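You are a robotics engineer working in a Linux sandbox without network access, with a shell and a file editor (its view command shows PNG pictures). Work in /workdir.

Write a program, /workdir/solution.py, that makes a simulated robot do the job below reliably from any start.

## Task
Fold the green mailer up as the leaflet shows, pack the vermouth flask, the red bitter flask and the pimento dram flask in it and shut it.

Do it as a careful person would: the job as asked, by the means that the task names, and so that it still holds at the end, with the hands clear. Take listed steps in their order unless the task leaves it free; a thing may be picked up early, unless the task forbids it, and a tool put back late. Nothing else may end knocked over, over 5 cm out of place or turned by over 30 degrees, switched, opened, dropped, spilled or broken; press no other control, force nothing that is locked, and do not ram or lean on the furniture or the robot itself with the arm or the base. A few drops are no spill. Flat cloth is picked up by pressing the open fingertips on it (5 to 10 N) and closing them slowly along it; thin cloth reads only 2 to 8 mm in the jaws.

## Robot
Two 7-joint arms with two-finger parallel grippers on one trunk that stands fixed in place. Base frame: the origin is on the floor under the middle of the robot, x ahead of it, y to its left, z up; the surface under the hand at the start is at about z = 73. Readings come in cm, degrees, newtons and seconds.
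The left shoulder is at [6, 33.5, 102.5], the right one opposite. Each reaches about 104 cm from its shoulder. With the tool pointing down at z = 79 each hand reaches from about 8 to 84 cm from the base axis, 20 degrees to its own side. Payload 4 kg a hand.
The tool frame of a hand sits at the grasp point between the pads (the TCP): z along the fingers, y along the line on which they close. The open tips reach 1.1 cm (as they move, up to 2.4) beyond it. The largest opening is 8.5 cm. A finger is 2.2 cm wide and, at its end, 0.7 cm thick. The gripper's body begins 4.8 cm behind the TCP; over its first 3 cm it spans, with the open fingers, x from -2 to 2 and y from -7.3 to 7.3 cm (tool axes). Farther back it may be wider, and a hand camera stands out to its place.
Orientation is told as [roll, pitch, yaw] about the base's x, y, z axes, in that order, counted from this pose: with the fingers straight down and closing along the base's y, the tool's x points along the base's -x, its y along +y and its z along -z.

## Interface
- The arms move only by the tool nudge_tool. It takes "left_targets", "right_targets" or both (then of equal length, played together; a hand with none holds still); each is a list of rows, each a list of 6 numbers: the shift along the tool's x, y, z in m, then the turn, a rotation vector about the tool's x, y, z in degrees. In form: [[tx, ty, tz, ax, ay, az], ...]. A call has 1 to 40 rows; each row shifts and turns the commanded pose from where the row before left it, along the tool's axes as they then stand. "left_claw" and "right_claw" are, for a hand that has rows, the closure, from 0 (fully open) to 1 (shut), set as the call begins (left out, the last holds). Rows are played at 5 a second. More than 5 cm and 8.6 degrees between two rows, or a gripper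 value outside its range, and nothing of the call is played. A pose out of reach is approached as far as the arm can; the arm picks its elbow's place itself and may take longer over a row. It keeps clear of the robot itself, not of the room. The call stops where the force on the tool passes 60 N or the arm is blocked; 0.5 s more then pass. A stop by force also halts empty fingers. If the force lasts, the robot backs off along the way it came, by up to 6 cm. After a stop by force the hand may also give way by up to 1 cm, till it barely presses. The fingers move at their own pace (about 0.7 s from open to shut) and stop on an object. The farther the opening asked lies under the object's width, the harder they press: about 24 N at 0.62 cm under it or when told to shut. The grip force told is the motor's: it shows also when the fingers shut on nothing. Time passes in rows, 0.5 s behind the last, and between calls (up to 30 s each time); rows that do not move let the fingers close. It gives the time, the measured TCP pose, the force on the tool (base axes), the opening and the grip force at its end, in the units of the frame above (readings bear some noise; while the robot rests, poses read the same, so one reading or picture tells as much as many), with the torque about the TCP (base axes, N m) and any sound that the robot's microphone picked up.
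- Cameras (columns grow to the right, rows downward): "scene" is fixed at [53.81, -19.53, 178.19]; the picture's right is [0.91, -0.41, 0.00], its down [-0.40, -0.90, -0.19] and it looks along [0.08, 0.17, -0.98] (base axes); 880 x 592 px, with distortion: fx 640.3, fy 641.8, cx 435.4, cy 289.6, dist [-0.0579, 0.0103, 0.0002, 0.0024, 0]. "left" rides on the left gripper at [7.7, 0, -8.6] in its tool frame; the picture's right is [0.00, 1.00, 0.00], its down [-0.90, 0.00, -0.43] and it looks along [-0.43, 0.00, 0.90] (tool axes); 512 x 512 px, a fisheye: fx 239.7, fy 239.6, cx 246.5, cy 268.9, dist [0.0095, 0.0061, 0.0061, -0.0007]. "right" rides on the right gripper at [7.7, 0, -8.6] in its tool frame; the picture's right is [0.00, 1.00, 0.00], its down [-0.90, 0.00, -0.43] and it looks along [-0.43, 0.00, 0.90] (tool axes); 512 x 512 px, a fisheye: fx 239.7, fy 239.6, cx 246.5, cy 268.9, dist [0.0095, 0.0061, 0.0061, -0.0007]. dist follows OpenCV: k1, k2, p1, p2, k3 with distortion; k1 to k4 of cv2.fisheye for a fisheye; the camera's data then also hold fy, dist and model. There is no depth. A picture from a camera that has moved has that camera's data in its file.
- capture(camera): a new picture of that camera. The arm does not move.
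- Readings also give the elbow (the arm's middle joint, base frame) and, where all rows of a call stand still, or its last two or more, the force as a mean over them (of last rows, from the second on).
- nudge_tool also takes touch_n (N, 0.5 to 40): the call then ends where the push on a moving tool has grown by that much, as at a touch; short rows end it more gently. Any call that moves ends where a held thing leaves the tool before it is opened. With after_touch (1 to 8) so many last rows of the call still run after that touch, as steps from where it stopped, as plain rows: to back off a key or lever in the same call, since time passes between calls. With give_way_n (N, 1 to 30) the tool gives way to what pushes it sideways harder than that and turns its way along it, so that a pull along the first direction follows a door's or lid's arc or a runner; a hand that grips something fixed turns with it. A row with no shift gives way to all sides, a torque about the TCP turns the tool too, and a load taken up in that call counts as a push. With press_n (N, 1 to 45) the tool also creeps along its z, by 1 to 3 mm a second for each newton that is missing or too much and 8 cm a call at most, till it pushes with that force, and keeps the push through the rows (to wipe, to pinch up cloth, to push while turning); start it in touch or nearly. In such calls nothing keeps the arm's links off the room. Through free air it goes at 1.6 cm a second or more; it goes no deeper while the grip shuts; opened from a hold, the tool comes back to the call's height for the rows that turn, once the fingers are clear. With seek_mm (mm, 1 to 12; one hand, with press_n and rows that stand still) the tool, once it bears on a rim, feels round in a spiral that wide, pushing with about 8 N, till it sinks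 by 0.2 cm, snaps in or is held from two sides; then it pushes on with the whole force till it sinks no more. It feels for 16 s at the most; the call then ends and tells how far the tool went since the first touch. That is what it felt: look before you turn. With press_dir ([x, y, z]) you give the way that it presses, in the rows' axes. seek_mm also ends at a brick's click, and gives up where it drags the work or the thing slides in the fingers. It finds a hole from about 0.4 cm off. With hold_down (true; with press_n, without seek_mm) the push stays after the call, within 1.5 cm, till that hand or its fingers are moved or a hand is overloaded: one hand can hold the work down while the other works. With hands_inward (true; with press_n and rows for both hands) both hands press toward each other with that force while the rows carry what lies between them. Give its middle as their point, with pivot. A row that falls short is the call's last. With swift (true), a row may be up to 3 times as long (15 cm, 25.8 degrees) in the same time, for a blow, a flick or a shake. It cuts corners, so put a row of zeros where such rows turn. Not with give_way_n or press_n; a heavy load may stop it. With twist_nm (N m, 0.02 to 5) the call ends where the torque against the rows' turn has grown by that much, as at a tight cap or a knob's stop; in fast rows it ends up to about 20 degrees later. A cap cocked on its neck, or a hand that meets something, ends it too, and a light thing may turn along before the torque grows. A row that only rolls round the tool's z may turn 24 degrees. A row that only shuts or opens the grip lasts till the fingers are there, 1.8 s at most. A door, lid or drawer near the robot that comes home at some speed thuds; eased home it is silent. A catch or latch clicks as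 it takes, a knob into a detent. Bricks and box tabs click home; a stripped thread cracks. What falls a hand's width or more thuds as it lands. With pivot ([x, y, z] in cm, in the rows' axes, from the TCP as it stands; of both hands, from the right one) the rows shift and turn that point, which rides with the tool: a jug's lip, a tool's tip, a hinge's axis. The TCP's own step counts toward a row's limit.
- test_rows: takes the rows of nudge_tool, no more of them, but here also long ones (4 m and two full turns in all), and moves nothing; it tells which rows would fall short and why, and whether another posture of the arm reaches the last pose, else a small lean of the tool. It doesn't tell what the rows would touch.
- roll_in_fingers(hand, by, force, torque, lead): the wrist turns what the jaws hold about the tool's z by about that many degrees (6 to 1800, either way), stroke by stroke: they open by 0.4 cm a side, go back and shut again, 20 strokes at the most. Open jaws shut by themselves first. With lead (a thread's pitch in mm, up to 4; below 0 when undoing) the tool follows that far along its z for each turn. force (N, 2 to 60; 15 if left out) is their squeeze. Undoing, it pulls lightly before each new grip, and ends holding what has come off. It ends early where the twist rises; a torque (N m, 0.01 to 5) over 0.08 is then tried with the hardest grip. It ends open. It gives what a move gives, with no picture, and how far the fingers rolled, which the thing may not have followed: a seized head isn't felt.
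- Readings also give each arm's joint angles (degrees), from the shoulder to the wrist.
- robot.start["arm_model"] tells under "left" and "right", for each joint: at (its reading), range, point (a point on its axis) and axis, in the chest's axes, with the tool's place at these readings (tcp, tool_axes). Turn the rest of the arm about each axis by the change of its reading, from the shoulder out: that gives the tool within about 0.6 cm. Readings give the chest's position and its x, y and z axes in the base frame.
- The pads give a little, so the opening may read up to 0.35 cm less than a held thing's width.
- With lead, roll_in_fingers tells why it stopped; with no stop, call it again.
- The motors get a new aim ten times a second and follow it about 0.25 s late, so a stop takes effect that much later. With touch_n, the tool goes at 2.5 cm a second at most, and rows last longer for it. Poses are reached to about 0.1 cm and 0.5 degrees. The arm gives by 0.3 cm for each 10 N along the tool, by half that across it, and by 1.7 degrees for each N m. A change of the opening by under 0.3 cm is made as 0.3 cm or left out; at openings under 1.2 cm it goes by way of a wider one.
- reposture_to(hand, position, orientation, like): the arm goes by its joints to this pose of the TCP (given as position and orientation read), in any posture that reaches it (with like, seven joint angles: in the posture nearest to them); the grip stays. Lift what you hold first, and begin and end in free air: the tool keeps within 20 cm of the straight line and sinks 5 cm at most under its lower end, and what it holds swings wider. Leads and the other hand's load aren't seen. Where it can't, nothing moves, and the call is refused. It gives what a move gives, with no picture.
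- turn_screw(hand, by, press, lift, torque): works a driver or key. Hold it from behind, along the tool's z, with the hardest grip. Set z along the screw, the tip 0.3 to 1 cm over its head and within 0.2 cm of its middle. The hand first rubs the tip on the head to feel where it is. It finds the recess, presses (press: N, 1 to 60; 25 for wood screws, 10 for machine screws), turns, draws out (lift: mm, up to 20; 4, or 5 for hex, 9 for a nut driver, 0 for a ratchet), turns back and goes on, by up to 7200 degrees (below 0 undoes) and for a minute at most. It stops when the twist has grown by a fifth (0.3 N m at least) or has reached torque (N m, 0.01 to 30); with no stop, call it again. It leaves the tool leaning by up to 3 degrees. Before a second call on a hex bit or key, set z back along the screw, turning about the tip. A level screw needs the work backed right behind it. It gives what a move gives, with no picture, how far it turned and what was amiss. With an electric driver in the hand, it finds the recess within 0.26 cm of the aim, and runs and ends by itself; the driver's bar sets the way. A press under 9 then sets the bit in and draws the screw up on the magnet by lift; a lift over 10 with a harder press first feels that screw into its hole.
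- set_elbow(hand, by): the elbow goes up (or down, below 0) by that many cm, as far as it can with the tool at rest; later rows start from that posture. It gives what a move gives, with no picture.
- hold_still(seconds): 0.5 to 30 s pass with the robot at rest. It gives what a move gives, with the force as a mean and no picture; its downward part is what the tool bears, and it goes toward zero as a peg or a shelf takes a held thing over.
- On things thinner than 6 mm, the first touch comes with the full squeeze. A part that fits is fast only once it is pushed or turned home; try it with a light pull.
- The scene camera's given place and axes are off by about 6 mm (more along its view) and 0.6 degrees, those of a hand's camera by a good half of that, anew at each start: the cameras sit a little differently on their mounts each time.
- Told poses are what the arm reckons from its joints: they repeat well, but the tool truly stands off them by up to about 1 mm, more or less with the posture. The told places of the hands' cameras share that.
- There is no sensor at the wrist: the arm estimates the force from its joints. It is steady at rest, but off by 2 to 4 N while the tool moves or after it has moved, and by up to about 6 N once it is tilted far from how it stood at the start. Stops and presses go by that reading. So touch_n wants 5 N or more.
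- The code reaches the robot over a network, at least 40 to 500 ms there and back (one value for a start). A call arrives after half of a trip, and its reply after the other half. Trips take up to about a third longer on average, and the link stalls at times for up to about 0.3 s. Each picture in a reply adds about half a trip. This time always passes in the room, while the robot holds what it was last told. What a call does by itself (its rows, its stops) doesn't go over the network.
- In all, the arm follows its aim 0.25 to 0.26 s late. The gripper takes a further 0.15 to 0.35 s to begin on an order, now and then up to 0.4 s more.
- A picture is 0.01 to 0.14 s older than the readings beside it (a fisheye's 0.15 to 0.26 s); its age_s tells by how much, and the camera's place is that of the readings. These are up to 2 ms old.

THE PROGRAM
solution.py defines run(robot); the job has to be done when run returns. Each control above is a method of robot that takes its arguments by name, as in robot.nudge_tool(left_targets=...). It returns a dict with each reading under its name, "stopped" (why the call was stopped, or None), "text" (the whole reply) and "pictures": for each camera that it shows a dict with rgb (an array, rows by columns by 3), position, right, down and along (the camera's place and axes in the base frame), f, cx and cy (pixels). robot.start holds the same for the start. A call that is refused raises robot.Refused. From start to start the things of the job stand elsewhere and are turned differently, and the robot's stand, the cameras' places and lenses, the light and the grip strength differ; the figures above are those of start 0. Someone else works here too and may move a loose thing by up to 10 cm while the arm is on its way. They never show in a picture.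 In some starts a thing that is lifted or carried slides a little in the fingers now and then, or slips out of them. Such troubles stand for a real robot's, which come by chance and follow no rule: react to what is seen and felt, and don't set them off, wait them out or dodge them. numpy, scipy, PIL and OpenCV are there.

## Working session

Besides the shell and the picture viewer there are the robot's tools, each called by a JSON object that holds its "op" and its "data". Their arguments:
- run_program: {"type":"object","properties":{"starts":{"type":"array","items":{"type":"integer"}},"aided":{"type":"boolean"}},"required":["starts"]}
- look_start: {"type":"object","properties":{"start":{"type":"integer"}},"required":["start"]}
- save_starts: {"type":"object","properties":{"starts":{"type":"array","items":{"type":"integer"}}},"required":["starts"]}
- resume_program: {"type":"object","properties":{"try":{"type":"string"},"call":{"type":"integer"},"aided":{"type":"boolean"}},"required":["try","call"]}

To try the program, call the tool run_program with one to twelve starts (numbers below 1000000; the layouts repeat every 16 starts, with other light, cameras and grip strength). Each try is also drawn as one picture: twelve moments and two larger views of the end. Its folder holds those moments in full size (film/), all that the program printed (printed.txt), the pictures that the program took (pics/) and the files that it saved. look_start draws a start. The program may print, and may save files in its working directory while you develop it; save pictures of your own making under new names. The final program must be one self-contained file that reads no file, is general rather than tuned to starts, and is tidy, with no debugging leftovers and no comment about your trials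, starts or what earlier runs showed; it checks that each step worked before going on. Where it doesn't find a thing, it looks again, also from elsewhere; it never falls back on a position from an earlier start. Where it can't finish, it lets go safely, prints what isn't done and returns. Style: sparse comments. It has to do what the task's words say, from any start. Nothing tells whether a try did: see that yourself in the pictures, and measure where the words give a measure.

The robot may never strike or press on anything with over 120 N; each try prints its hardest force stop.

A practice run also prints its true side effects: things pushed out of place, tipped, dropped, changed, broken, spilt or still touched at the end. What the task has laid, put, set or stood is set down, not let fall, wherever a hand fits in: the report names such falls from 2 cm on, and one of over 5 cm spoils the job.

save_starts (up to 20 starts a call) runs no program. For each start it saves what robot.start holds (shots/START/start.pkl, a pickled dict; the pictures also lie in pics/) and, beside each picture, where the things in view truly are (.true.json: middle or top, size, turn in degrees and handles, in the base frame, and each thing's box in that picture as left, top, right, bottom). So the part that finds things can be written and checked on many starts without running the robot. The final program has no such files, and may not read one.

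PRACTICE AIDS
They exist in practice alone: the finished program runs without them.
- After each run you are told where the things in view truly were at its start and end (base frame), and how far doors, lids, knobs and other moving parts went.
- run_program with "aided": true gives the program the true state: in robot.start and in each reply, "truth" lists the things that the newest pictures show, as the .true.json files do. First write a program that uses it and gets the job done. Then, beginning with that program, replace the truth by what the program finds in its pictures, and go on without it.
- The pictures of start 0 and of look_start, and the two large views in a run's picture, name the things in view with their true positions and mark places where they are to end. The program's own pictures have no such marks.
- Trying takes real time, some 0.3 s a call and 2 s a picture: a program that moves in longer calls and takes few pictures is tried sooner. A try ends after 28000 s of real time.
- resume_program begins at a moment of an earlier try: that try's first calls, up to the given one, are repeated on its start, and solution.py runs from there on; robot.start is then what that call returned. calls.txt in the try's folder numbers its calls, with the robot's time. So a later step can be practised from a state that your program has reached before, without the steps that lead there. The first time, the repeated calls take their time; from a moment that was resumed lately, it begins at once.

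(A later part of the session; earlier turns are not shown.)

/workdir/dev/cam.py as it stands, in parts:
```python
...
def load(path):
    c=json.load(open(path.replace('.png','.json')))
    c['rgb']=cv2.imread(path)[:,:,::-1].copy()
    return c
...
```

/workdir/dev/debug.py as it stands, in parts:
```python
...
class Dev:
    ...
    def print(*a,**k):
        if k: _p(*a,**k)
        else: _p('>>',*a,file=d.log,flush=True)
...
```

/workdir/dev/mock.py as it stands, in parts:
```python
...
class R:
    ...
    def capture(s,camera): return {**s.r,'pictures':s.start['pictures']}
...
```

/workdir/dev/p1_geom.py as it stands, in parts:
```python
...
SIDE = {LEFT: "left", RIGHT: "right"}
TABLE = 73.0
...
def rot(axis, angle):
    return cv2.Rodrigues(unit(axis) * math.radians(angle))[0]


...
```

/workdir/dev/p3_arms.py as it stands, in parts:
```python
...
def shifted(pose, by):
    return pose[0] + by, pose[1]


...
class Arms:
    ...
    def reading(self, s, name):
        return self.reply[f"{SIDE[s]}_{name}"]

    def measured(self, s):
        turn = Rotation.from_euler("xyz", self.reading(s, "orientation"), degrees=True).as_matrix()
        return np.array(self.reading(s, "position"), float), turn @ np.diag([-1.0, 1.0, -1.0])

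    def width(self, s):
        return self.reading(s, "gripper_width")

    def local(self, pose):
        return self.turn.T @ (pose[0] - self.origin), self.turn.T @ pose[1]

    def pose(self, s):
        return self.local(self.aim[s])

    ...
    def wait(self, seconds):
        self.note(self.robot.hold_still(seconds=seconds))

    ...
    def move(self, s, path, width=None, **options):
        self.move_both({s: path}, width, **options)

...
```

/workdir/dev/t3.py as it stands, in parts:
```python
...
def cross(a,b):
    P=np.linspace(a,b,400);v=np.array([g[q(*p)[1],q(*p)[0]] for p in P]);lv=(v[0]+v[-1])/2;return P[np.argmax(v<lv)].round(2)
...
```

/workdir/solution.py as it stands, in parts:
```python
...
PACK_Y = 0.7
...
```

```bash
cd /workdir; ls runs | tail -30; tail -40 runs/030_start1/log.txt | cut -c1-240; grep -n "def shut" -A40 dev/k_lib.py | head -70
```

```text
019_start1
020_start1
021_start1
022_start1
023_start1
024_start1
025_start1
026_start1
027_start1
028_start1
029_start1
030_start1
031_start0
031_start1
031_start4
031_start5
032_start0
032_start1
032_start4
032_start5
033_start0
033_start1
033_start2
033_start4
034_start0
034_start14
034_start2
034_start3
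034_start4
034_start5
1 cap scene  box 42.0,16.6,73.1 -91 t0 F=89 B=91 L=92 T=103 lo=90 ro=90 lt=93 rt=94 li=86 ri=86 lw=98 rw=94
2 press t=461 r 1.81,-3.92,7.23 f5,1,24 w5.2 | box -0.1,-0.6,0.1 -91 t0 F=90 B=91 L=92 T=103 lo=90 ro=90 lt=93 rt=94 li=86 ri=86 lw=98 rw=94 
3 cap scene  F=90 B=91 L=92 T=103 lo=90 ro=90 lt=93 rt=94 li=86 ri=86 lw=98 rw=94
4 press t=463 r 1.40,-4.32,5.58 f2,-1,2 w5.4 | box -0.5,1.6,0.2 -91 t0 F=90 B=91 L=92 T=103 lo=90 ro=90 lt=93 rt=94 li=86 ri=86 lw=98 rw=94 LEFT
5 cap right  box -0.5,1.6,0.1 -91 t0 F=90 B=91 L=92 T=103 lfe=90 ro=90 rt=94 li=86 ri=86 lw=98 rw=94
6 cap scene  F=90 B=91 L=92 T=103 lfe=90 ro=90 rt=94 li=86 ri=86 lw=98 rw=94
7 wait t=495 l -20.55,-3.82,13.46 f-2,1,-1 w0.0 r 1.39,-4.33,5.62 f-1,-1,2 w5.3 | F=90 B=91 L=92 T=103 lfe=90 ro=90 rt=94 li=86 ri=86 lw=98 rw=94 
8 up t=496 r 1.46,-4.39,6.97 f-1,1,1 w5.2 | box -0.5,1.7,0.1 -91 t0 F=90 B=91 L=92 T=103 lfe=90 ro=90 lt=93 rt=94 ri=86 lw=98 rw=94 
9 up t=497 r 1.45,-4.32,7.96 f-1,-0,-0 w5.0 | box -0.5,1.8,0.1 -91 t0 F=90 B=91 L=91 T=103 lfe=90 ro=90 lt=93 rt=94 ri=86 lw=98 rw=94 
10 up t=498 r 1.50,-4.28,9.47 f-0,-0,1 w5.0 | F=90 B=91 L=91 T=103 lfe=90 ro=90 lt=93 rt=94 ri=86 lw=98 rw=94 
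11 up t=498 r 1.52,-4.25,13.42 f-1,-2,1 w5.0 | F=90 L=91 T=103 lfe=90 lo=90 ro=90 lt=93 rt=94 ri=86 lw=98 rw=94 
199:def shut(g):
200-    H=np.array([2.0,6.05,5.65])
201-    def S(L,tilt,w,r=9,up=0):
202-        R=rot(X,tilt)@CAMIN[1];q=H+rot(X,L)@np.array([0,0.15,r])+Z*up
203-        return tip(q-rot(X,tilt)@Y*w/2,R,w)
204-    g.move(right=[S(a,np.interp(a,[30,60],[0,22]),8.5) for a in np.linspace(0,50,8)],tag='lid')
205-    unhold(g,-1,d=[-10,-2,6])
206-    g.move(right=[S(a,np.interp(a,[30,60],[0,22]),8.5) for a in np.linspace(55,60,2)],tag='lid')
207-    g.cap('scene')
208-    for w in (4.5,3.2):
209-        g.move(right=[S(60,22,w)]*2,right_claw=1-w/8.5,tag='close')
210-    g.cap('right')
211-    g.move(right=[S(a,a-38,w) for a in (64,68,73)],tag='in')
212-    g.move(right=[S(73,35,5)]*2,right_claw=1-5/8.5,tag='open')
213-    g.move(right=[S(74,10,5),S(76,-5,5),S(82,-8,5)],tag='down')
214-    g.move(right=[S(90,-10,5)],tag='down')
215-    g.move(right=[S(94,-10,5)],tag='down')
216-    g.cap('right');g.wait(6)
217-    g.move(right=[S(90,-10,5,up=1)],tag='up')
218-    g.move(right=[S(90,-10,5,up=6)],tag='up')
```

```bash
cd /workdir; tail -32 runs/029_start1/log.txt | cut -c1-260; echo; awk '/step 11/{f=1} f' runs/034_start14/log.txt | cut -c1-200 | head -90; python3 -c "
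import json
d=json.load(open('shots/2/pics/000_scene.true.json')) if False else None
"; ls shots/2 shots/2/pics
```

```text
1 cap scene  box 43.1,16.7,73.1 -90 t0 F=90 B=91 L=1 T=104 lo=90 lt=94 rt=94 li=86 ri=86 lw=98 rw=94
2 lid t=445 r 2.00,-5.15,11.61 f-1,3,1 w8.5 | box 0.0,0.0,0.1 -90 t0 F=90 L=46 T=103 lo=90 ro=90 lt=94 rt=94 li=86 ri=86 lw=98 rw=94 
3 unhold t=446 l -10.52,-2.38,7.81 f-2,2,2 w0.0 | box 0.0,-0.1,0.1 -90 t0 F=90 L=46 T=103 lo=90 ro=90 lt=94 rt=94 li=86 ri=86 lw=98 rw=94 
4 unhold t=447 l -20.56,-4.54,13.44 f-2,1,-1 w0.0 | box -0.1,-0.2,0.1 -90 t0 F=90 B=91 L=46 T=103 ro=90 lt=93 rt=94 li=86 ri=86 lw=98 rw=94 
5 lid t=448 r 1.88,-6.06,9.74 f-2,0,4 w8.5 | box -0.1,-0.3,0.1 -90 t0 F=90 B=91 L=55 T=103 ro=90 lt=93 rt=94 li=86 ri=86 lw=98 rw=94 
6 cap scene  box -0.1,-0.4,0.1 -90 t0 F=90 B=91 L=55 T=103 ro=90 lt=93 rt=94 li=86 ri=86 lw=98 rw=94
7 close t=450 r 1.95,-4.54,11.54 f0,-1,1 w4.6 | box -0.1,-0.6,0.1 -90 t0 F=90 B=91 L=54 T=103 ro=90 lt=93 rt=94 li=86 ri=86 lw=98 rw=94 
8 close t=451 r 1.96,-4.04,11.91 f-1,-0,0 w3.2 | box -0.1,-0.7,0.1 -90 t0 F=90 B=91 L=54 T=121 ro=90 lt=93 rt=94 li=86 ri=86 lw=98 rw=94 
9 cap right  F=90 B=91 L=54 T=121 lfe=90 ro=90 lt=93 rt=94 ri=86 lw=98 rw=94
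10 in t=453 r 1.98,-5.17,9.41 f-0,1,2 w3.2 | box 0.0,-0.5,0.1 -90 t0 F=90 B=91 L=69 T=119 lfe=90 ro=90 lt=93 rt=94 ri=86 lw=98 rw=94 
11 open t=454 r 1.92,-5.74,8.80 f0,2,3 w5.1 | box 0.0,-0.8,0.1 -91 t0 F=89 B=91 L=68 T=104 lfe=90 ro=90 lt=93 rt=94 ri=86 lw=98 rw=94 
12 down t=456 r 1.90,-5.09,9.58 f-0,-2,4 w5.0 | box 0.1,-1.2,0.1 -91 t0 F=89 B=91 L=78 T=103 lfe=90 ro=90 lt=93 rt=94 ri=86 lw=98 rw=94 
13 down t=457 r 1.95,-5.07,8.33 f0,-1,4 w5.0 | box 0.1,-1.1,0.1 -91 t0 F=89 B=91 L=89 T=103 lfe=90 ro=90 lt=93 rt=94 ri=86 lw=98 rw=94 
14 down t=458 r 1.91,-4.97,7.90 f0,-2,8 w5.0 | F=89 B=91 L=92 T=103 lfe=90 ro=90 lt=93 rt=94 ri=86 lw=98 rw=94 
15 cap right  F=89 B=91 L=92 T=103 ro=90 lt=93 rt=94 li=86 ri=86 lw=98 rw=94
16 wait t=465 l -20.52,-4.54,13.46 f-2,3,-1 w0.0 r 1.91,-4.97,7.89 f0,-1,8 w5.0 | F=89 B=91 L=92 T=103 ro=90 lt=93 rt=94 li=86 ri=86 lw=98 rw=94 
17 up t=466 r 1.96,-5.18,9.27 f-0,1,1 w5.0 | box 0.1,-1.2,0.1 -91 t0 F=89 B=91 L=82 T=103 ro=90 lt=93 rt=94 li=86 ri=86 lw=98 rw=94 
18 up t=468 r 1.95,-5.16,14.25 f-0,1,-2 w5.0 | box 0.2,-1.6,0.1 -91 t0 F=89 B=91 L=56 T=103 lo=90 ro=90 lt=93 rt=94 ri=86 lw=98 rw=94 
19 wait t=478 l -20.53,-4.53,13.46 f-2,2,-1 w0.0 r 1.95,-5.16,14.21 f-0,1,-1 w5.0 | F=89 B=91 L=56 T=103 lo=90 ro=90 lt=93 rt=94 ri=86 lw=98 rw=94 
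20  t=481 r 22.00,-10.13,18.32 f-2,-0,-0 w5.0 | F=89 L=56 T=103 lo=90 ro=90 lt=93 rt=94 li=86 ri=86 lw=98 rw=94 
  resync right [-0.   -0.13 -0.07]
21 cap scene  F=89 L=56 T=103 lo=90 ro=90 lt=93 rt=94 li=86 ri=86 lw=98 rw=94

==== step 11 from call 404 [-88, 81, -106, 111, 39, 71, 162] [-41, 51, -89, 130, 74, 20, 92]
405 drag_by_wall:842 l -18.8,-5.7,17.1 f1,2,-2 w3.4 |   left hand out of reach, approached as far as the arm can: row 5 (row 5: joint 4 at its end (1 is at the shoulder); short by 0.7 cm and 3.0 degre
>> move the mailer: the left hand fell short
406 withdraw:748 l -18.8,-5.7,17.1 f1,1,-2 w4.9 |  
407 withdraw:749 l -20.5,-7.9,23.3 f1,1,-2 w4.9 |  
408 withdraw:753 l -20.5,-8.0,25.0 f1,1,-2 w4.9 |  
409 withdraw:756 l -21.1,-0.7,22.6 f1,3,-3 w4.9 |  
## look n=412 t=939 sup 0.92 err 0.06,0.07,-0.1 lt 90/95 li 90/85 rw 91/97
413 drag_by_wall:842 l -18.7,-5.6,17.2 f2,2,-2 w3.4 |   left hand out of reach, approached as far as the arm can: row 5 (row 5: joint 4 at its end (1 is at the shoulder); short by 0.7 cm and 3.0 degre
>> move the mailer: the left hand fell short
414 withdraw:748 l -18.7,-5.6,17.2 f2,2,-2 w4.9 |  
415 withdraw:749 l -20.5,-7.9,23.6 f2,3,-3 w4.9 |  
416 withdraw:753 l -20.4,-7.9,25.0 f2,2,-3 w4.9 |  
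417 withdraw:756 l -21.1,-0.7,22.6 f1,2,-1 w4.9 |  
## look n=420 t=951 sup 0.93 err 0.05,0.07,-0.1 lt 90/95 li 90/85 rw 91/97
421 drag_by_wall:842 l -18.7,-5.6,17.2 f1,1,-1 w3.4 |   left hand out of reach, approached as far as the arm can: row 5 (row 5: joint 4 at its end (1 is at the shoulder); short by 0.7 cm and 3.0 degre
>> move the mailer: the left hand fell short
422 withdraw:748 l -18.7,-5.6,17.2 f1,2,-2 w4.9 |  
423 withdraw:749 l -20.4,-7.8,23.5 f1,3,-1 w4.9 |  
424 withdraw:753 l -20.4,-7.9,25.0 f2,2,-1 w4.9 |  
425 withdraw:756 l -21.1,-0.7,22.7 f1,2,-2 w4.9 |  
## look n=428 t=963 sup 0.93 err 0.05,0.05,-0.0 lt 90/95 li 90/85 rw 91/97
429 drag_by_wall:842 l -18.7,-5.6,17.2 f1,2,-3 w3.4 |   left hand out of reach, approached as far as the arm can: row 5 (row 5: joint 4 at its end (1 is at the shoulder); short by 0.7 cm and 3.0 degre
>> move the mailer: the left hand fell short
430 withdraw:748 l -18.7,-5.6,17.2 f2,2,-3 w4.9 |  
431 withdraw:749 l -20.5,-7.8,23.5 f1,2,-4 w4.9 |  
432 withdraw:753 l -20.5,-7.9,25.0 f1,1,-2 w4.9 |  
433 withdraw:756 l -21.1,-0.7,22.6 f0,1,-2 w4.9 |  
## look n=436 t=975 sup 0.93 err 0.06,0.05,-0.1 lt 90/95 li 90/85 rw 91/97
437 drag_by_wall:842 l -18.7,-5.6,17.3 f3,-0,-3 w3.4 |   left hand out of reach, approached as far as the arm can: row 5 (row 5: joint 4 at its end (1 is at the shoulder); short by 0.8 cm and 3.0 degr
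>> move the mailer: the left hand fell short
438 withdraw:748 l -18.7,-5.6,17.3 f3,0,-3 w4.9 |  
439 withdraw:749 l -20.5,-7.8,23.5 f1,2,-2 w4.9 |  
440 withdraw:753 l -20.4,-7.9,25.0 f1,2,-2 w4.9 |  
441 withdraw:756 l -21.1,-0.7,22.6 f-0,2,-2 w4.9 |  
## look n=444 t=987 sup 0.93 err 0.05,0.06,-0.1 lt 90/95 li 90/85 rw 91/97
445 pin_wall:1256 l -10.5,-2.5,8.5 f0,1,-3 w0.0 |  
446 pin_wall:1258 l -10.5,-2.5,7.6 f-2,-2,23 w0.0 |  
## look n=449 t=994 sup 0.96 err 0.09,0.06,-0.4 lt 90/94 li 90/85 rw 91/97
450 shut_lid:1328 r 2.0,1.4,15.8 f-1,2,-3 w8.5 |  
451 shut_lid:1329 r 2.0,-5.1,11.5 f-2,4,-2 w8.5 | L=46 
452 unpin:787 l -10.5,-2.6,7.8 f0,2,0 w0.0 |  
453 unpin:788 l -21.1,-0.9,22.6 f1,2,-2 w0.0 | B=91 
454 shut_lid:1331 r 2.0,-5.9,9.7 f-4,3,3 w8.5 | L=55 
455 shut_lid:1333 r 1.9,-4.5,11.5 f-5,3,1 w4.6 | box(43.2,17.7,73.1 y-80 t0) R(44.8,12.2,74.4 y-81 t0) 
456 shut_lid:1333 r 2.0,-3.9,11.8 f-2,2,-0 w3.2 | T=118 
457 shut_lid:1334 r 2.0,-5.2,9.4 f-2,2,2 w3.2 | L=69 P(43.8,18.0,74.4 y-81 t0) 
458 shut_lid:1335 r 2.0,-5.6,8.8 f-2,1,4 w5.0 | L=67 T=108 box(42.4,17.6,73.1 y-81 t0) V(42.2,23.7,74.4 y-81 t0) R(44.1,12.0,74.4 y-81 t0) P(43.2,17.8,74.4 y-81 t0) 
459 shut_lid:1336 r 1.9,-4.6,10.0 f-0,3,6 w5.1 | L=74 T=103 
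460 shut_lid:1337 r 1.6,-2.8,10.3 f-0,3,-0 w0.0 | box(43.1,18.0,73.1 y-80 t0) V(42.9,24.1,74.4 y-80 t0) R(45.0,12.5,74.4 y-81 t0) P(43.9,18.3,74.4 y-80 t0) LEFT
461 shut_lid:1337 r 1.6,-3.2,10.3 f-4,7,17 w0.0 |  
462 shut_lid:1338 r 1.6,-3.2,10.2 f0,3,32 w0.0 |  
463 shut_lid:1339 r 1.6,-3.2,10.2 f1,3,36 w0.0 |  
464 shut_lid:1340 | lw=101 
465 shut_lid:1341 r 1.6,-3.2,10.2 f-4,6,19 w0.0 |  
466 shut_lid:1342 r 21.8,-8.2,21.6 f-2,2,1 w0.0 | L=46 lw=98 box(42.8,17.6,73.1 y-80 t0) V(42.7,23.4,74.4 y-80 t0) R(44.7,12.1,74.4 y-81 t0) 
## look n=469 t=1036 sup 0.90 err -0.03,0.13,-0.6 L 48/46 lt 90/94 li 90/85 rw 91/97
470 stand_up:733 r 21.8,-7.4,21.6 f-2,2,-1 w0.0 |  
471 rest_upright:737 r 19.7,-8.5,24.3 f-1,3,-3 w0.0 |  
472 rest_upright:738 r 21.6,-7.3,22.5 f-0,2,0 w0.0 |  
473 drag_by_wall:842 l -18.9,-5.4,17.3 f1,2,-3 w3.4 |   left hand out of reach, approached as far as the arm can: row 5 (row 5: joint 4 at its end (1 is at the shoulder); short by 0.9 cm and 4.0 degre
>> move the mailer: the left hand fell short
474 withdraw:748 l -18.9,-5.4,17.3 f1,2,-3 w4.9 |  
475 withdraw:749 l -20.5,-7.6,23.6 f2,1,-3 w4.9 |  
476 withdraw:753 l -20.5,-7.6,25.0 f2,1,-2 w4.9 |  
477 withdraw:756 l -21.3,-0.2,22.6 f-0,1,-3 w4.9 |  
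## look n=480 t=1055 sup 0.91 err -0.01,0.15,-0.6 lt 90/94 li 90/85 rw 91/97
481 drag_by_wall:842 l -18.8,-5.4,17.3 f0,1,-3 w3.4 |   left hand out of reach, approached as far as the arm can: row 5 (row 5: joint 4 at its end (1 is at the shoulder); short by 0.9 cm and 4.0 degre
>> move the mailer: the left hand fell short
482 withdraw:748 l -18.8,-5.3,17.3 f1,1,-3 w4.9 |  
483 withdraw:749 l -20.6,-7.6,23.5 f1,1,-2 w4.9 |  
484 withdraw:753 l -20.6,-7.6,25.1 f2,2,-2 w4.9 |  
485 withdraw:756 l -21.3,-0.3,22.5 f-0,1,-2 w4.9 |  
## look n=488 t=1066 sup 0.91 err -0.01,0.13,-0.4 lt 90/94 li 90/85 rw 91/97
489 drag_by_wall:842 l -18.8,-5.3,17.3 f2,1,-2 w3.4 |   left hand out of reach, approached as far as the arm can: row 5 (row 5: joint 4 at its end (1 is at the shoulder); short by 0.9 cm and 4.0 degre
>> move the mailer: the left hand fell short
490 withdraw:748 l -18.8,-5.3,17.3 f2,1,-2 w4.9 |  
491 withdraw:749 l -20.7,-7.6,23.5 f2,1,-3 w4.9 |  
492 withdraw:753 l -20.6,-7.6,25.0 f1,1,-3 w4.9 |  
493 withdraw:756 l -21.3,-0.2,22.6 f0,2,-2 w4.9 |  
## look n=496 t=1079 sup 0.91 err -0.02,0.15,-0.5 lt 90/94 li 90/85 rw 91/97
497 drag_by_wall:842 l -18.8,-5.4,17.3 f2,0,-3 w3.4 |   left hand out of reach, approached as far as the arm can: row 5 (row 5: joint 4 at its end (1 is at the shoulder); short by 0.9 cm and 3.0 degre
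>> move the mailer: the left hand fell short
498 withdraw:748 l -18.8,-5.4,17.3 f2,0,-2 w4.9 |  
499 withdraw:749 l -20.6,-7.7,23.6 f1,2,-2 w4.9 |  
500 withdraw:753 l -20.5,-7.7,25.1 f2,2,-2 w4.9 |  
501 withdraw:756 l -21.2,-0.2,22.6 f-0,3,-3 w4.9 |  
## look n=504 t=1091 sup 0.91 err -0.02,0.13,-0.5 lt 90/94 li 90/85 rw 91/97
505 drag_by_wall:842 l -18.8,-5.3,17.2 f2,2,-2 w3.4 |   left hand out of reach, approached as far as the arm can: row 5 (row 5: joint 4 at its end (1 is at the shoulder); short by 0.9 cm and 4.0 degre
>> move the mailer: the left hand fell short
shots/2:
pics
start.pkl

shots/2/pics:
000_left.json
000_left.png
000_left.true.json
000_right.json
000_right.png
000_right.true.json
000_scene.json
000_scene.png
000_scene.true.json
```

View /workdir/runs/034_start2/film.png

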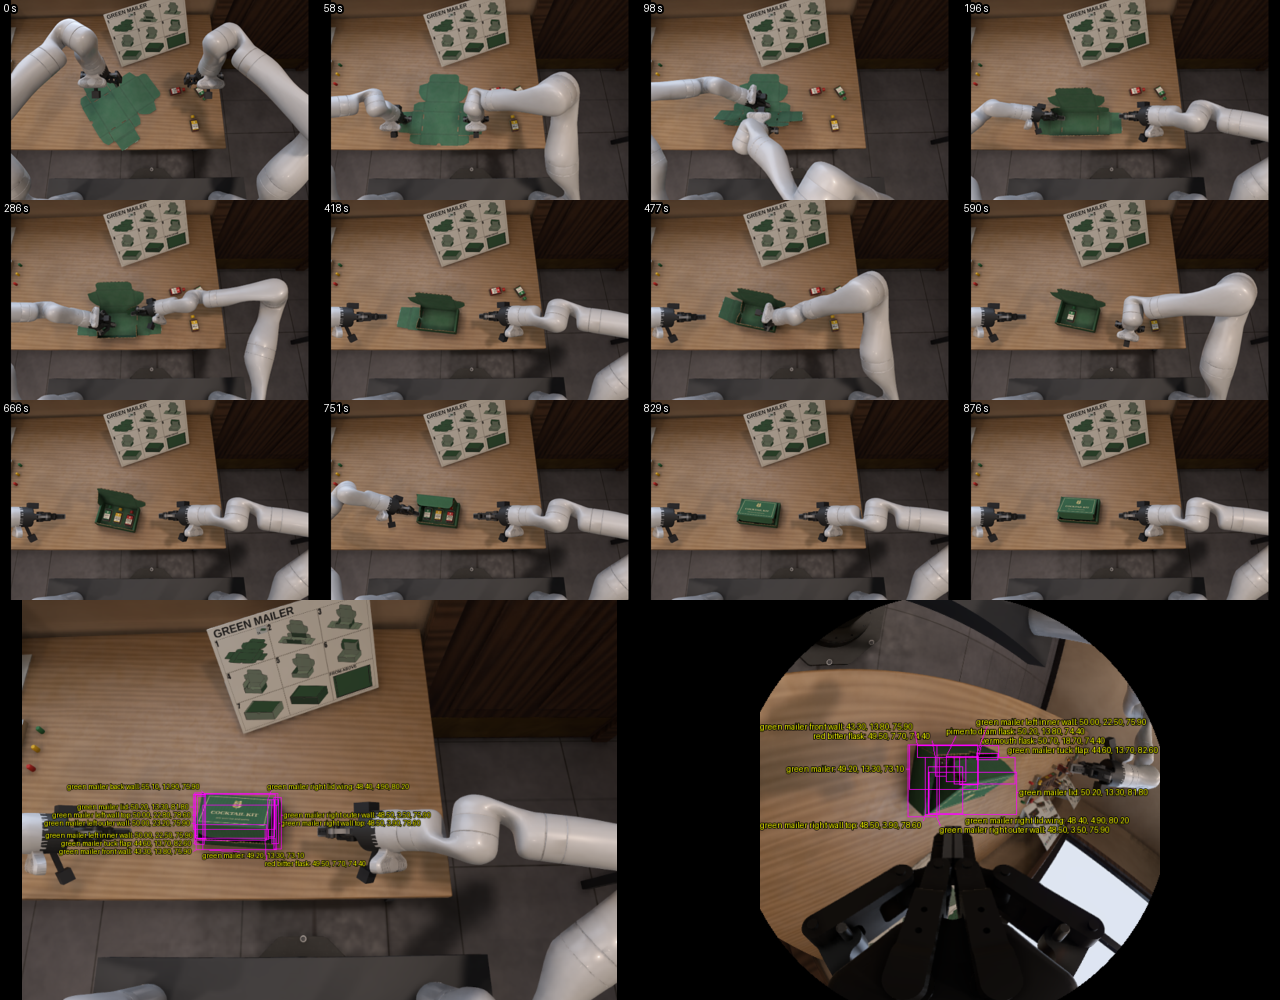

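```bash
cd /workdir; tail -25 runs/030_start1/solution.py; ls runs/030_start1 runs/030_start1/pics; cat runs/030_start1/printed.txt | tail -20 | cut -c1-600; cat runs/030_start1/calls.txt | tail -14 | cut -c1-300; cat dev/mont.py
```

```text
        return tip(q-rot(X,tilt)@Y*w/2,R,w)
    g.move(right=[S(a,np.interp(a,[30,60],[0,22]),8.5) for a in np.linspace(0,50,8)],tag='lid')
    unhold(g,-1,d=[-10,-2,6])
    g.move(right=[S(a,np.interp(a,[30,60],[0,22]),8.5) for a in np.linspace(55,60,2)],tag='lid')
    g.cap('scene')
    for w in (4.5,3.2):
        g.move(right=[S(60,22,w)]*2,right_claw=1-w/8.5,tag='close')
    g.cap('right')
    g.move(right=[S(a,a-38,w) for a in (64,68,73)],tag='in')
    g.move(right=[S(73,35,5)]*2,right_claw=1-5/8.5,tag='open')
    g.move(right=[S(74,10,5),S(76,-5,5),S(82,-8,5)],tag='down')
    g.move(right=[S(90,-10,5)],tag='down')
    g.move(right=[S(94,-10,5)],tag='down')
    g.cap('right');g.wait(6)
    g.move(right=[S(90,-10,5,up=1)],tag='up')
    g.move(right=[S(90,-10,5,up=6)],tag='up')
def run(robot):
    g=Rig(robot);g.cap('scene');reframe(g)
    p,R=g.local('right')
    g.move(right=[(p-Z*0.3,R)]*8,press_n=25,tag='press');g.cap('scene')
    p,R=g.local('right')
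    g.move(right=[(p-Z*0.3,R)]*8,press_n=42,tag='press');g.cap('right');g.cap('scene')
    g.wait(30)
    p,R=g.local('right')
    for k in (1.5,2.5,4,8): g.move(right=[(p+Z*k,R)],tag='up')
runs/030_start1:
calls.txt
film
film.png
log.txt
pics
printed.txt
replies.pkl
solution.py

runs/030_start1/pics:
262_scene.json
262_scene.png
264_scene.json
264_scene.png
266_right.json
266_right.png
267_scene.json
267_scene.png
210 455.9 s nudge_tool
211 456.8 s nudge_tool
212 457.7 s nudge_tool
213 457.9 s capture
214 460.9 s nudge_tool
215 461.1 s capture
216 463.4 s nudge_tool
217 463.6 s capture
218 464.0 s capture
219 494.8 s hold_still
220 495.7 s nudge_tool
221 496.6 s nudge_tool
222 497.6 s nudge_tool
223 498.5 s nudge_tool
import sys,glob,cv2,numpy as np,os
# usage: mont.py run(or -1) cols scale [crop x0,y0,x1,y1] names...
a=sys.argv[1:]
runs=sorted(glob.glob('/workdir/runs/*'))
d=runs[int(a[0])] if a[0].startswith('-') else glob.glob('/workdir/runs/'+a[0]+'*')[0]
cols=int(a[1]);sc=float(a[2]);a=a[3:]
crop=None
if ',' in a[0]: crop=[int(x) for x in a[0].split(',')];a=a[1:]
fs=[]
for n in a: fs+=sorted(glob.glob(d+'/pics/'+n+'.png')) or sorted(glob.glob(d+'/'+n))
ims=[]
for f in fs:
    im=cv2.imread(f)
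    if crop: im=im[crop[1]:crop[3],crop[0]:crop[2]]
    im=cv2.resize(im,None,fx=sc,fy=sc,interpolation=cv2.INTER_CUBIC if sc>1 else cv2.INTER_AREA)
    im=(255*(im/255.)**0.75).astype(np.uint8)
    cv2.putText(im,os.path.basename(f)[:-4],(3,14),0,0.5,(0,255,255),1);ims.append(im)
H=max(i.shape[0] for i in ims);W=max(i.shape[1] for i in ims)
rows=-(-len(ims)//cols);out=np.zeros((rows*H,cols*W,3),np.uint8)
for k,im in enumerate(ims): out[k//cols*H:k//cols*H+im.shape[0],k%cols*W:k%cols*W+im.shape[1]]=im
cv2.imwrite('/workdir/pics/a.jpg',out,[1,90]);print(d,out.shape)
```

```bash
cd /workdir; python3 -c "
import json
d=json.load(open('shots/2/pics/000_scene.true.json'))
print(type(d))
for t in (d if isinstance(d,list) else d.get('things',d)):
    if 'mailer' in t['name'] and ('lid' in t['name'] or 'tuck' in t['name'] or t['name']=='green mailer' or 'front wall' in t['name']): print(t)
"; tail -30 runs/034_start2/printed.txt | cut -c1-700
```

```text
<class 'dict'>
{'name': 'green mailer', 'centre': [49.9, 19.1, 73.2], 'size': [19.6, 11.8, 0.3], 'yaw': -146.0, 'tilt': 0, 'foot_top_z': [73.0, 73.3], 'box': [237, 268, 350, 393]}
{'name': 'green mailer lid', 'centre': [59.5, 4.9, 73.2], 'moves': 'turns', 'axis': [-0.83, -0.56, 0.0], 'pivot': [56.3, 9.7, 73.1], 'now': 0.0, 'shut_open': [90.0, 0.0], 'box': [322, 225, 426, 332]}
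{'name': 'green mailer front wall', 'centre': [45.1, 26.3, 73.2], 'moves': 'turns', 'axis': [0.83, 0.56, 0.0], 'pivot': [46.6, 24.0, 73.2], 'now': -0.0, 'shut_open': [90.0, 0.0], 'box': [211, 304, 290, 409]}
{'name': 'green mailer right lid wing', 'centre': [50.8, -1.2, 73.2], 'handles': [[50.0, -3.2, 73.2]], 'moves': 'turns', 'axis': [-0.56, 0.83, 0.0], 'pivot': [52.2, 0.2, 73.2], 'now': 0.0, 'shut_open': [90.0, 0.0], 'box': [374, 299, 429, 338]}
{'name': 'green mailer left lid wing', 'centre': [68.5, 10.8, 73.2], 'handles': [[70.7, 10.8, 73.2]], 'moves': 'turns', 'axis': [0.56, -0.83, 0.0], 'pivot': [66.7, 10.0, 73.2], 'now': -0.0, 'shut_open': [90.0, 0.0], 'box': [321, 214, 370, 257]}
```

```bash
cd /workdir; python3 - <<'E'
import cv2,numpy as np
a=cv2.imread('runs/030_start1/pics/266_right.png');b=cv2.imread('runs/030_start1/pics/267_scene.png');c=cv2.imread('runs/030_start1/film.png')
print(c.shape)
out=np.hstack([cv2.resize(a,(600,600)),cv2.resize(b[200:500,200:500],(600,600))])
out=np.vstack([out,cv2.resize(c[600:],(1200,375))])
out=(255*(out/255.)**0.7).astype(np.uint8)
cv2.imwrite('pics/a.jpg',out)
E
grep -o '"name": "green mailer[^}]*}' shots/2/pics/000_*.true.json | cut -c1-330 | grep -i "tuck\|wing" | head
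```

```text
(1000, 1280, 3)
shots/2/pics/000_left.true.json:"name": "green mailer right lid wing", "centre": [50.8, -1.2, 73.2], "handles": [[50.0, -3.2, 73.2]], "moves": "turns", "axis": [-0.56, 0.83, 0.0], "pivot": [52.2, 0.2, 73.2], "now": 0.0, "shut_open": [90.0, 0.0], "box": [128, 182, 185, 227]}
shots/2/pics/000_left.true.json:"name": "green mailer left lid wing", "centre": [68.5, 10.8, 73.2], "handles": [[70.7, 10.8, 73.2]], "moves": "turns", "axis": [0.56, -0.83, 0.0], "pivot": [66.7, 10.0, 73.2], "now": -0.0, "shut_open": [90.0, 0.0], "box": [200, 273, 248, 312]}
shots/2/pics/000_right.true.json:"name": "green mailer right lid wing", "centre": [50.8, -1.2, 73.2], "handles": [[50.0, -3.2, 73.2]], "moves": "turns", "axis": [-0.56, 0.83, 0.0], "pivot": [52.2, 0.2, 73.2], "now": 0.0, "shut_open": [90.0, 0.0], "box": [363, 188, 415, 235]}
shots/2/pics/000_right.true.json:"name": "green mailer left lid wing", "centre": [68.5, 10.8, 73.2], "handles": [[70.7, 10.8, 73.2]], "moves": "turns", "axis": [0.56, -0.83, 0.0], "pivot": [66.7, 10.0, 73.2], "now": -0.0, "shut_open": [90.0, 0.0], "box": [393, 277, 432, 314]}
shots/2/pics/000_scene.true.json:"name": "green mailer right lid wing", "centre": [50.8, -1.2, 73.2], "handles": [[50.0, -3.2, 73.2]], "moves": "turns", "axis": [-0.56, 0.83, 0.0], "pivot": [52.2, 0.2, 73.2], "now": 0.0, "shut_open": [90.0, 0.0], "box": [374, 299, 429, 338]}
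shots/2/pics/000_scene.true.json:"name": "green mailer left lid wing", "centre": [68.5, 10.8, 73.2], "handles": [[70.7, 10.8, 73.2]], "moves": "turns", "axis": [0.56, -0.83, 0.0], "pivot": [66.7, 10.0, 73.2], "now": -0.0, "shut_open": [90.0, 0.0], "box": [321, 214, 370, 257]}
```

View /workdir/pics/a.jpg

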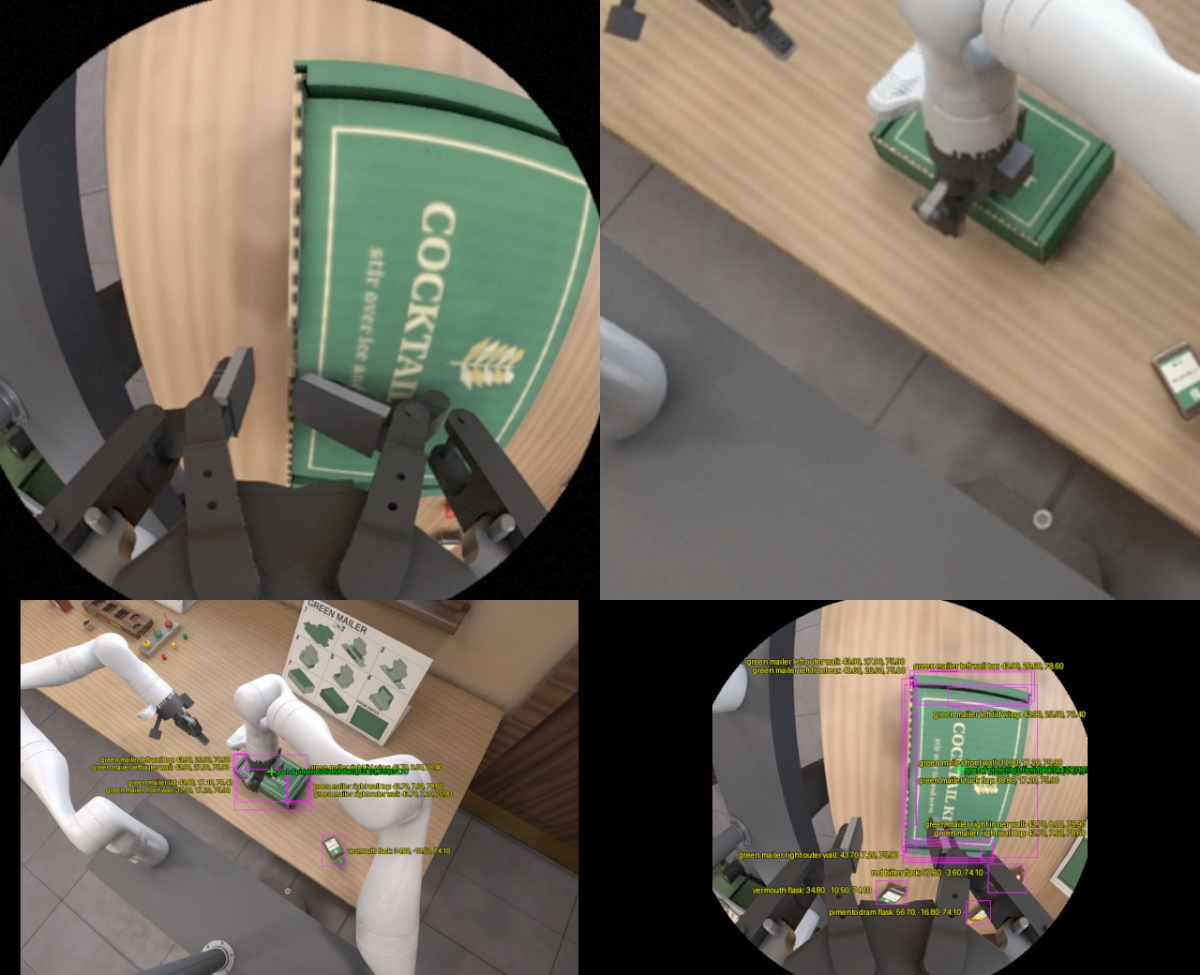

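```bash
cd /workdir
cat > dev/x_base.py <<'E'

TRUE={'F':'front wall','B':'back wall','L':'lid','T':'tuck flap','lw':'left lid wing','rw':'right lid wing','lt':'left wall top','rt':'right wall top','lo':'left outer wall','ro':'right outer wall'}
class G(Arms):
    def __init__(s,robot):
        super().__init__(robot);s.log=open('log.txt','w');s.T={};s.note(robot.start);s.cap('scene');s.frame()
    def frame(s):
        m=s.T['green mailer'];s.origin,s.turn=np.array([*m['centre'][:2],TABLE]),rot(Z,m['yaw'])
    def P(s,*a): print(*a,file=s.log,flush=True)
    def note(s,r):
        s.T.update({x['name']:x for x in r.get('truth',[])});return super().note(r)
    def cap(s,c):
        r=s.robot.capture(camera=c);s.T.update({x['name']:x for x in r.get('truth',[])})
    def say(s,tag,hands=(1,)):
        r=s.reply;o='%s t=%.1f'%(tag,r['time'])
        for h in hands: o+=' %s %.1f,%.1f,%.1f f%.0f,%.0f,%.0f w%.1f'%(SIDE[h][0],*s.local(s.measured(h))[0],*(s.turn.T@s.reading(h,'ft_force')),s.width(h))
        m=s.T['green mailer'];R=rot(Z,m['yaw'])
        o+=' | box %.1f,%.1f y%.0f '%(*(s.turn.T@(np.array(m['centre'])-s.origin))[:2],m['yaw'])+' '.join('%s=%g'%(k,s.T['green mailer '+v]['now']) for k,v in list(TRUE.items())[:6] if 'green mailer '+v in s.T)
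        for k,t in s.T.items():
            if 'flask' in k:
                p=R.T@(np.array(t['centre'])-m['centre'])
                if abs(p[0])<9: o+=' %s%.1f,%.1f'%(k[0].upper(),*p[:2])
        s.P(o,(r.get('stopped') or '')[:30],*[l for l in r['text'].split('\n') if l.startswith('heard')])
    def lift(s,h=1):
        p=s.local(s.measured(h))
        for z in (1.5,3,9):
            s.move(h,[shifted(p,z*Z)]);s.say('up%g'%z)
        s.wait(2);s.cap('scene');s.say('end')
E
cat > dev/x.py <<'E'
import sys
D='/workdir/dev/'
src=''.join(open(D+f).read() for f in ('p1_geom.py','p3_arms.py','x_base.py'))+sys.stdin.read()
compile(src,'s','exec');open('/workdir/solution.py','w').write(src)
E
python3 dev/x.py <<'E'
def run(robot):
    g=G(robot);g.say('start')
    for _ in range(3):
        g.wait(11);g.say('wait')
    g.lift()
E
tail -22 runs/029_start1/calls.txt | head -14
```

```text
198 442.4 s nudge_tool
199 442.6 s capture
200 445.1 s nudge_tool
201 446.0 s nudge_tool
202 447.3 s nudge_tool
203 448.4 s nudge_tool
204 448.6 s capture
205 449.9 s nudge_tool
206 451.0 s nudge_tool
207 451.2 s capture
208 452.6 s nudge_tool
209 453.8 s nudge_tool
210 455.9 s nudge_tool
211 456.8 s nudge_tool
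```

{"op": "resume_program", "data": {"try": "029_start1", "call": 212, "aided": true}}

```text
start 1: the program ran to its end; ended at 499 s after 9 calls; force stops 0; side effects: none; picture: runs/035_start1/film.png
truly, at the start (base frame, cm): green mailer middle [42.6, 16.0, 73.1], turned -94.0 degrees; vermouth flask middle [31.9, -9.3, 74.1], turned 152.0 degrees; green mailer inside top [43.0, 16.0, 73.3], turned -94.0 degrees; red bitter flask middle [57.6, -3.6, 74.1], turned 110.0 degrees; pimento dram flask middle [56.7, -16.8, 74.1], turned 165.0 degrees; green mailer right inner wall middle [41.4, -2.7, 73.1], turned to 0.0 degrees (shut 90.0, open 0.0); green mailer right wall top middle [41.6, 0.4, 73.1], turned to 0.0 degrees (shut 90.0, open 0.0); green mailer right back ear middle [50.3, 3.4, 73.1], turned to 0.0 degrees (shut 90.0, open 0.0); green mailer right lid wing middle [59.1, 4.2, 73.1], turned to 0.0 degrees (shut 90.0, open 0.0); green mailer right outer wall middle [41.8, 3.5, 73.1], turned to -0.0 degrees (shut 90.0, open 0.0); green mailer left outer wall middle [43.4, 28.6, 73.1], turned to -0.0 degrees (shut 90.0, open 0.0); green mailer left wall top middle [43.5, 31.7, 73.1], turned to 0.0 degrees (shut 90.0, open 0.0); green mailer left back ear middle [51.8, 27.6, 73.1], turned to 0.0 degrees (shut 90.0, open 0.0); green mailer left inner wall middle [43.7, 34.7, 73.1], turned to 0.0 degrees (shut 90.0, open 0.0); green mailer left front ear middle [34.8, 28.6, 73.1], turned to -0.0 degrees (shut 90.0, open 0.0); green mailer back wall middle [51.2, 15.5, 73.1], turned to -0.0 degrees (shut 90.0, open 0.0)
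truly, at the end (base frame, cm): green mailer middle [41.5, 16.5, 73.1], turned -91.0 degrees; vermouth flask middle [34.8, -10.5, 74.1], turned 152.0 degrees; green mailer inside top [41.9, 16.5, 73.3], turned -91.0 degrees; red bitter flask middle [57.6, -3.6, 74.1], turned 110.0 degrees; pimento dram flask middle [56.7, -16.8, 74.1], turned 165.0 degrees; green mailer tuck flap middle [36.7, 16.6, 82.4], turned to 102.7 degrees (shut 90.0, open 0.0); green mailer lid middle [42.3, 16.5, 81.7], turned to 57.1 degrees (shut 90.0, open 0.0); green mailer right lid wing middle [41.0, 8.0, 80.0], turned to 93.8 degrees (shut 90.0, open 0.0); green mailer right wall top middle [41.3, 7.0, 78.6], turned to 93.5 degrees (shut 90.0, open 0.0); green mailer left wall top middle [41.7, 26.0, 78.6], turned to 93.1 degrees (shut 90.0, open 0.0); green mailer front wall middle [35.5, 16.6, 75.9], turned to 89.4 degrees (shut 90.0, open 0.0); green mailer left lid wing middle [41.4, 25.0, 80.0], turned to 97.6 degrees (shut 90.0, open 0.0); green mailer left front ear middle [38.4, 26.1, 75.8], turned to 89.5 degrees (shut 90.0, open 0.0); green mailer left outer wall middle [41.7, 26.4, 75.9], turned to 89.5 degrees (shut 90.0, open 0.0); green mailer right front ear middle [37.9, 7.1, 75.8], turned to 89.5 degrees (shut 90.0, open 0.0); green mailer right inner wall middle [41.3, 7.4, 75.9], turned to 85.7 degrees (shut 90.0, open 0.0)
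truly, parts that move: green mailer right inner wall turns from 90 (shut) to 0 (open) degrees: 0 at the start, 0 to 103.5 on the way, 85.7 at the end; green mailer right wall top turns from 90 (shut) to 0 (open) degrees: 0 at the start, 0 to 93.9 on the way, 93.5 at the end; green mailer right back ear turns from 90 (shut) to 0 (open) degrees: 0 at the start, -1.3 to 153.7 on the way, 89.5 at the end; green mailer right lid wing turns from 90 (shut) to 0 (open) degrees: 0 at the start, 0 to 160.4 on the way, 93.8 at the end; green mailer right outer wall turns from 90 (shut) to 0 (open) degrees: -0 at the start, -0 to 96.5 on the way, 89.5 at the end; green mailer left outer wall turns from 90 (shut) to 0 (open) degrees: -0 at the start, -0 to 90.5 on the way, 89.5 at the end; green mailer left wall top turns from 90 (shut) to 0 (open) degrees: 0 at the start, 0 to 99.3 on the way, 93.1 at the end; green mailer left back ear turns from 90 (shut) to 0 (open) degrees: 0 at the start, -1.9 to 155.5 on the way, 90 at the end
```

```bash
cd /workdir; cat runs/035_start1/log.txt; python3 dev/x.py <<'E'
def run(robot):
    g=G(robot);g.say('start')
    g.move(1,[shifted(g.pose(1),-0.3*Z)]*8,press_n=25);g.say('press')
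    g.lift()
E
```

```text
start t=457.7 r 1.9,-3.8,7.9 f0,-1,8 w5.0 | box 0.0,0.0 y-91 F=89.4 B=91.4 L=91.5 T=102.7 lw=97.6 rw=93.8 
wait t=469.7 r 1.9,-3.8,7.9 f0,-1,8 w5.0 | box 0.0,0.0 y-91 F=89.4 B=91.4 L=91.5 T=102.7 lw=97.6 rw=93.8 
wait t=481.4 r 1.9,-3.8,7.9 f0,-1,8 w5.0 | box 0.0,0.0 y-91 F=89.4 B=91.4 L=91.5 T=102.7 lw=97.6 rw=93.8 
wait t=493.1 r 1.9,-3.8,7.9 f0,-1,8 w5.0 | box 0.0,0.0 y-91 F=89.4 B=91.4 L=91.5 T=102.7 lw=97.6 rw=93.8 
up1.5 t=494.2 r 1.9,-3.9,9.1 f-1,0,1 w5.0 | box 0.0,-0.1 y-91 F=89.4 B=91.4 L=82.4 T=102.7 lw=97.6 rw=93.8 
up3 t=495.1 r 1.9,-3.9,10.7 f-0,-1,0 w5.0 | box 0.0,-0.4 y-91 F=89.4 B=91.4 L=70.4 T=102.7 lw=97.6 rw=93.8 
up9 t=496.2 r 1.9,-3.8,16.7 f-1,0,-1 w5.0 | box 0.1,-0.5 y-91 F=89.4 B=91.4 L=57.1 T=102.7 lw=97.6 rw=93.8 
end t=498.9 r 1.9,-3.8,16.6 f-1,0,-0 w5.0 | box 0.1,-0.5 y-91 F=89.4 B=91.4 L=57.1 T=102.7 lw=97.6 rw=93.8 
```

{"op": "resume_program", "data": {"try": "029_start1", "call": 212, "aided": true}}

```text
start 1: the program crashed; ended at 458 s after 1 calls; force stops 0; side effects: kit box lid is still touched; picture: runs/036_start1/film.png
truly, at the start (base frame, cm): green mailer middle [42.6, 16.0, 73.1], turned -94.0 degrees; vermouth flask middle [31.9, -9.3, 74.1], turned 152.0 degrees; green mailer inside top [43.0, 16.0, 73.3], turned -94.0 degrees; red bitter flask middle [57.6, -3.6, 74.1], turned 110.0 degrees; pimento dram flask middle [56.7, -16.8, 74.1], turned 165.0 degrees; green mailer right inner wall middle [41.4, -2.7, 73.1], turned to 0.0 degrees (shut 90.0, open 0.0); green mailer right wall top middle [41.6, 0.4, 73.1], turned to 0.0 degrees (shut 90.0, open 0.0); green mailer right back ear middle [50.3, 3.4, 73.1], turned to 0.0 degrees (shut 90.0, open 0.0);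 green mailer right lid wing middle [59.1, 4.2, 73.1], turned to 0.0 degrees (shut 90.0, open 0.0); green mailer right outer wall middle [41.8, 3.5, 73.1], turned to -0.0 degrees (shut 90.0, open 0.0); green mailer left outer wall middle [43.4, 28.6, 73.1], turned to -0.0 degrees (shut 90.0, open 0.0); green mailer left wall top middle [43.5, 31.7, 73.1], turned to 0.0 degrees (shut 90.0, open 0.0); green mailer left back ear middle [51.8, 27.6, 73.1], turned to 0.0 degrees (shut 90.0, open 0.0); green mailer left inner wall middle [43.7, 34.7, 73.1], turned to 0.0 degrees (shut 90.0, open 0.0); green mailer left front ear middle [34.8, 28.6, 73.1], turned to -0.0 degrees (shut 90.0, open 0.0); green mailer back wall middle [51.2, 15.5, 73.1], turned to -0.0 degrees (shut 90.0, open 0.0)
truly, at the end (base frame, cm): vermouth flask middle [34.8, -10.5, 74.1], turned 152.0 degrees; red bitter flask middle [57.6, -3.6, 74.1], turned 110.0 degrees; pimento dram flask middle [56.7, -16.8, 74.1], turned 165.0 degrees; green mailer lid middle [42.0, 16.6, 78.4], turned to 91.5 degrees (shut 90.0, open 0.0); green mailer tuck flap middle [37.0, 16.7, 75.7], turned to 102.7 degrees (shut 90.0, open 0.0); green mailer front wall middle [36.1, 16.8, 75.9], turned to 89.4 degrees (shut 90.0, open 0.0); green mailer right wall top middle [41.8, 7.1, 78.6], turned to 93.5 degrees (shut 90.0, open 0.0); green mailer right lid wing middle [41.8, 8.1, 76.3], turned to 93.8 degrees (shut 90.0, open 0.0); green mailer right inner wall middle [41.8, 7.5, 75.9], turned to 85.7 degrees (shut 90.0, open 0.0); green mailer right outer wall middle [41.8, 6.8, 75.9], turned to 89.5 degrees (shut 90.0, open 0.0); green mailer back wall middle [47.8, 16.5, 75.9], turned to 91.4 degrees (shut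 90.0, open 0.0); green mailer left lid wing middle [42.2, 25.1, 76.4], turned to 97.6 degrees (shut 90.0, open 0.0); green mailer left wall top middle [42.2, 26.1, 78.6], turned to 93.1 degrees (shut 90.0, open 0.0); green mailer left inner wall middle [42.2, 25.8, 75.9], turned to 86.1 degrees (shut 90.0, open 0.0); green mailer left outer wall middle [42.2, 26.5, 75.9], turned to 89.5 degrees (shut 90.0, open 0.0); leaflet middle [82.9, 14.4, 86.3], turned -93.0 degrees
truly, parts that move: green mailer right inner wall turns from 90 (shut) to 0 (open) degrees: 0 at the start, 0 to 85.7 on the way, 85.7 at the end; green mailer right wall top turns from 90 (shut) to 0 (open) degrees: 0 at the start, 0 to 93.5 on the way, 93.5 at the end; green mailer right back ear turns from 90 (shut) to 0 (open) degrees: 0 at the start, 0 to 0 on the way, 0 at the end; green mailer right lid wing turns from 90 (shut) to 0 (open) degrees: 0 at the start, 0 to 93.8 on the way, 93.8 at the end; green mailer right outer wall turns from 90 (shut) to 0 (open) degrees: -0 at the start, -0 to 89.5 on the way, 89.5 at the end; green mailer left outer wall turns from 90 (shut) to 0 (open) degrees: -0 at the start, -0 to 89.5 on the way, 89.5 at the end; green mailer left wall top turns from 90 (shut) to 0 (open) degrees: 0 at the start, 0 to 93.1 on the way, 93.1 at the end; green mailer left back ear turns from 90 (shut) to 0 (open) degrees: 0 at the start, 0 to 0 on the way, 0 at the end
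Traceback (most recent call last):
  File "solution.py", line 306, in run
    g=G(robot);g.say('start')
  File "solution.py", line 282, in __init__
    super().__init__(robot);s.log=open('log.txt','w');s.T={};s.note(robot.start);s.cap('scene');s.frame()
                                                                                                ~~~~~~~^^
  File "solution.py", line 284, in frame
    m=s.T['green mailer'];s.origin,s.turn=np.array([*m['centre'][:2],TABLE]),rot(Z,m['yaw'])
      ~~~^^^^^^^^^^^^^^^^
KeyError: 'green mailer'
```

```bash
cd /workdir; cat runs/036_start1/log.txt
```

```text
(no output)
```

```bash
cd /workdir; python3 - <<'E'
p='dev/x_base.py';s=open(p).read()
s=s.replace("        m=s.T['green mailer'];s.origin","        m=s.box();s.origin").replace("m=s.T['green mailer'];R=","m=s.box();R=")
s=s.replace("    def P(s","""    def box(s):
        w=s.T.get('green mailer front wall')
        if not w: return s.T['green mailer']
        a=-np.array(w['axis']);return dict(centre=np.array(w['pivot'])+5.9*np.cross(Z,a),yaw=math.degrees(math.atan2(a[1],a[0])))
    def P(s""")
open(p,'w').write(s)
E
python3 dev/x.py <<'E'
def run(robot):
    g=G(robot);g.say('start')
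    g.move(1,[shifted(g.pose(1),-0.3*Z)]*8,press_n=25);g.say('press')
    g.lift()
E
```

```text
(no output)
```

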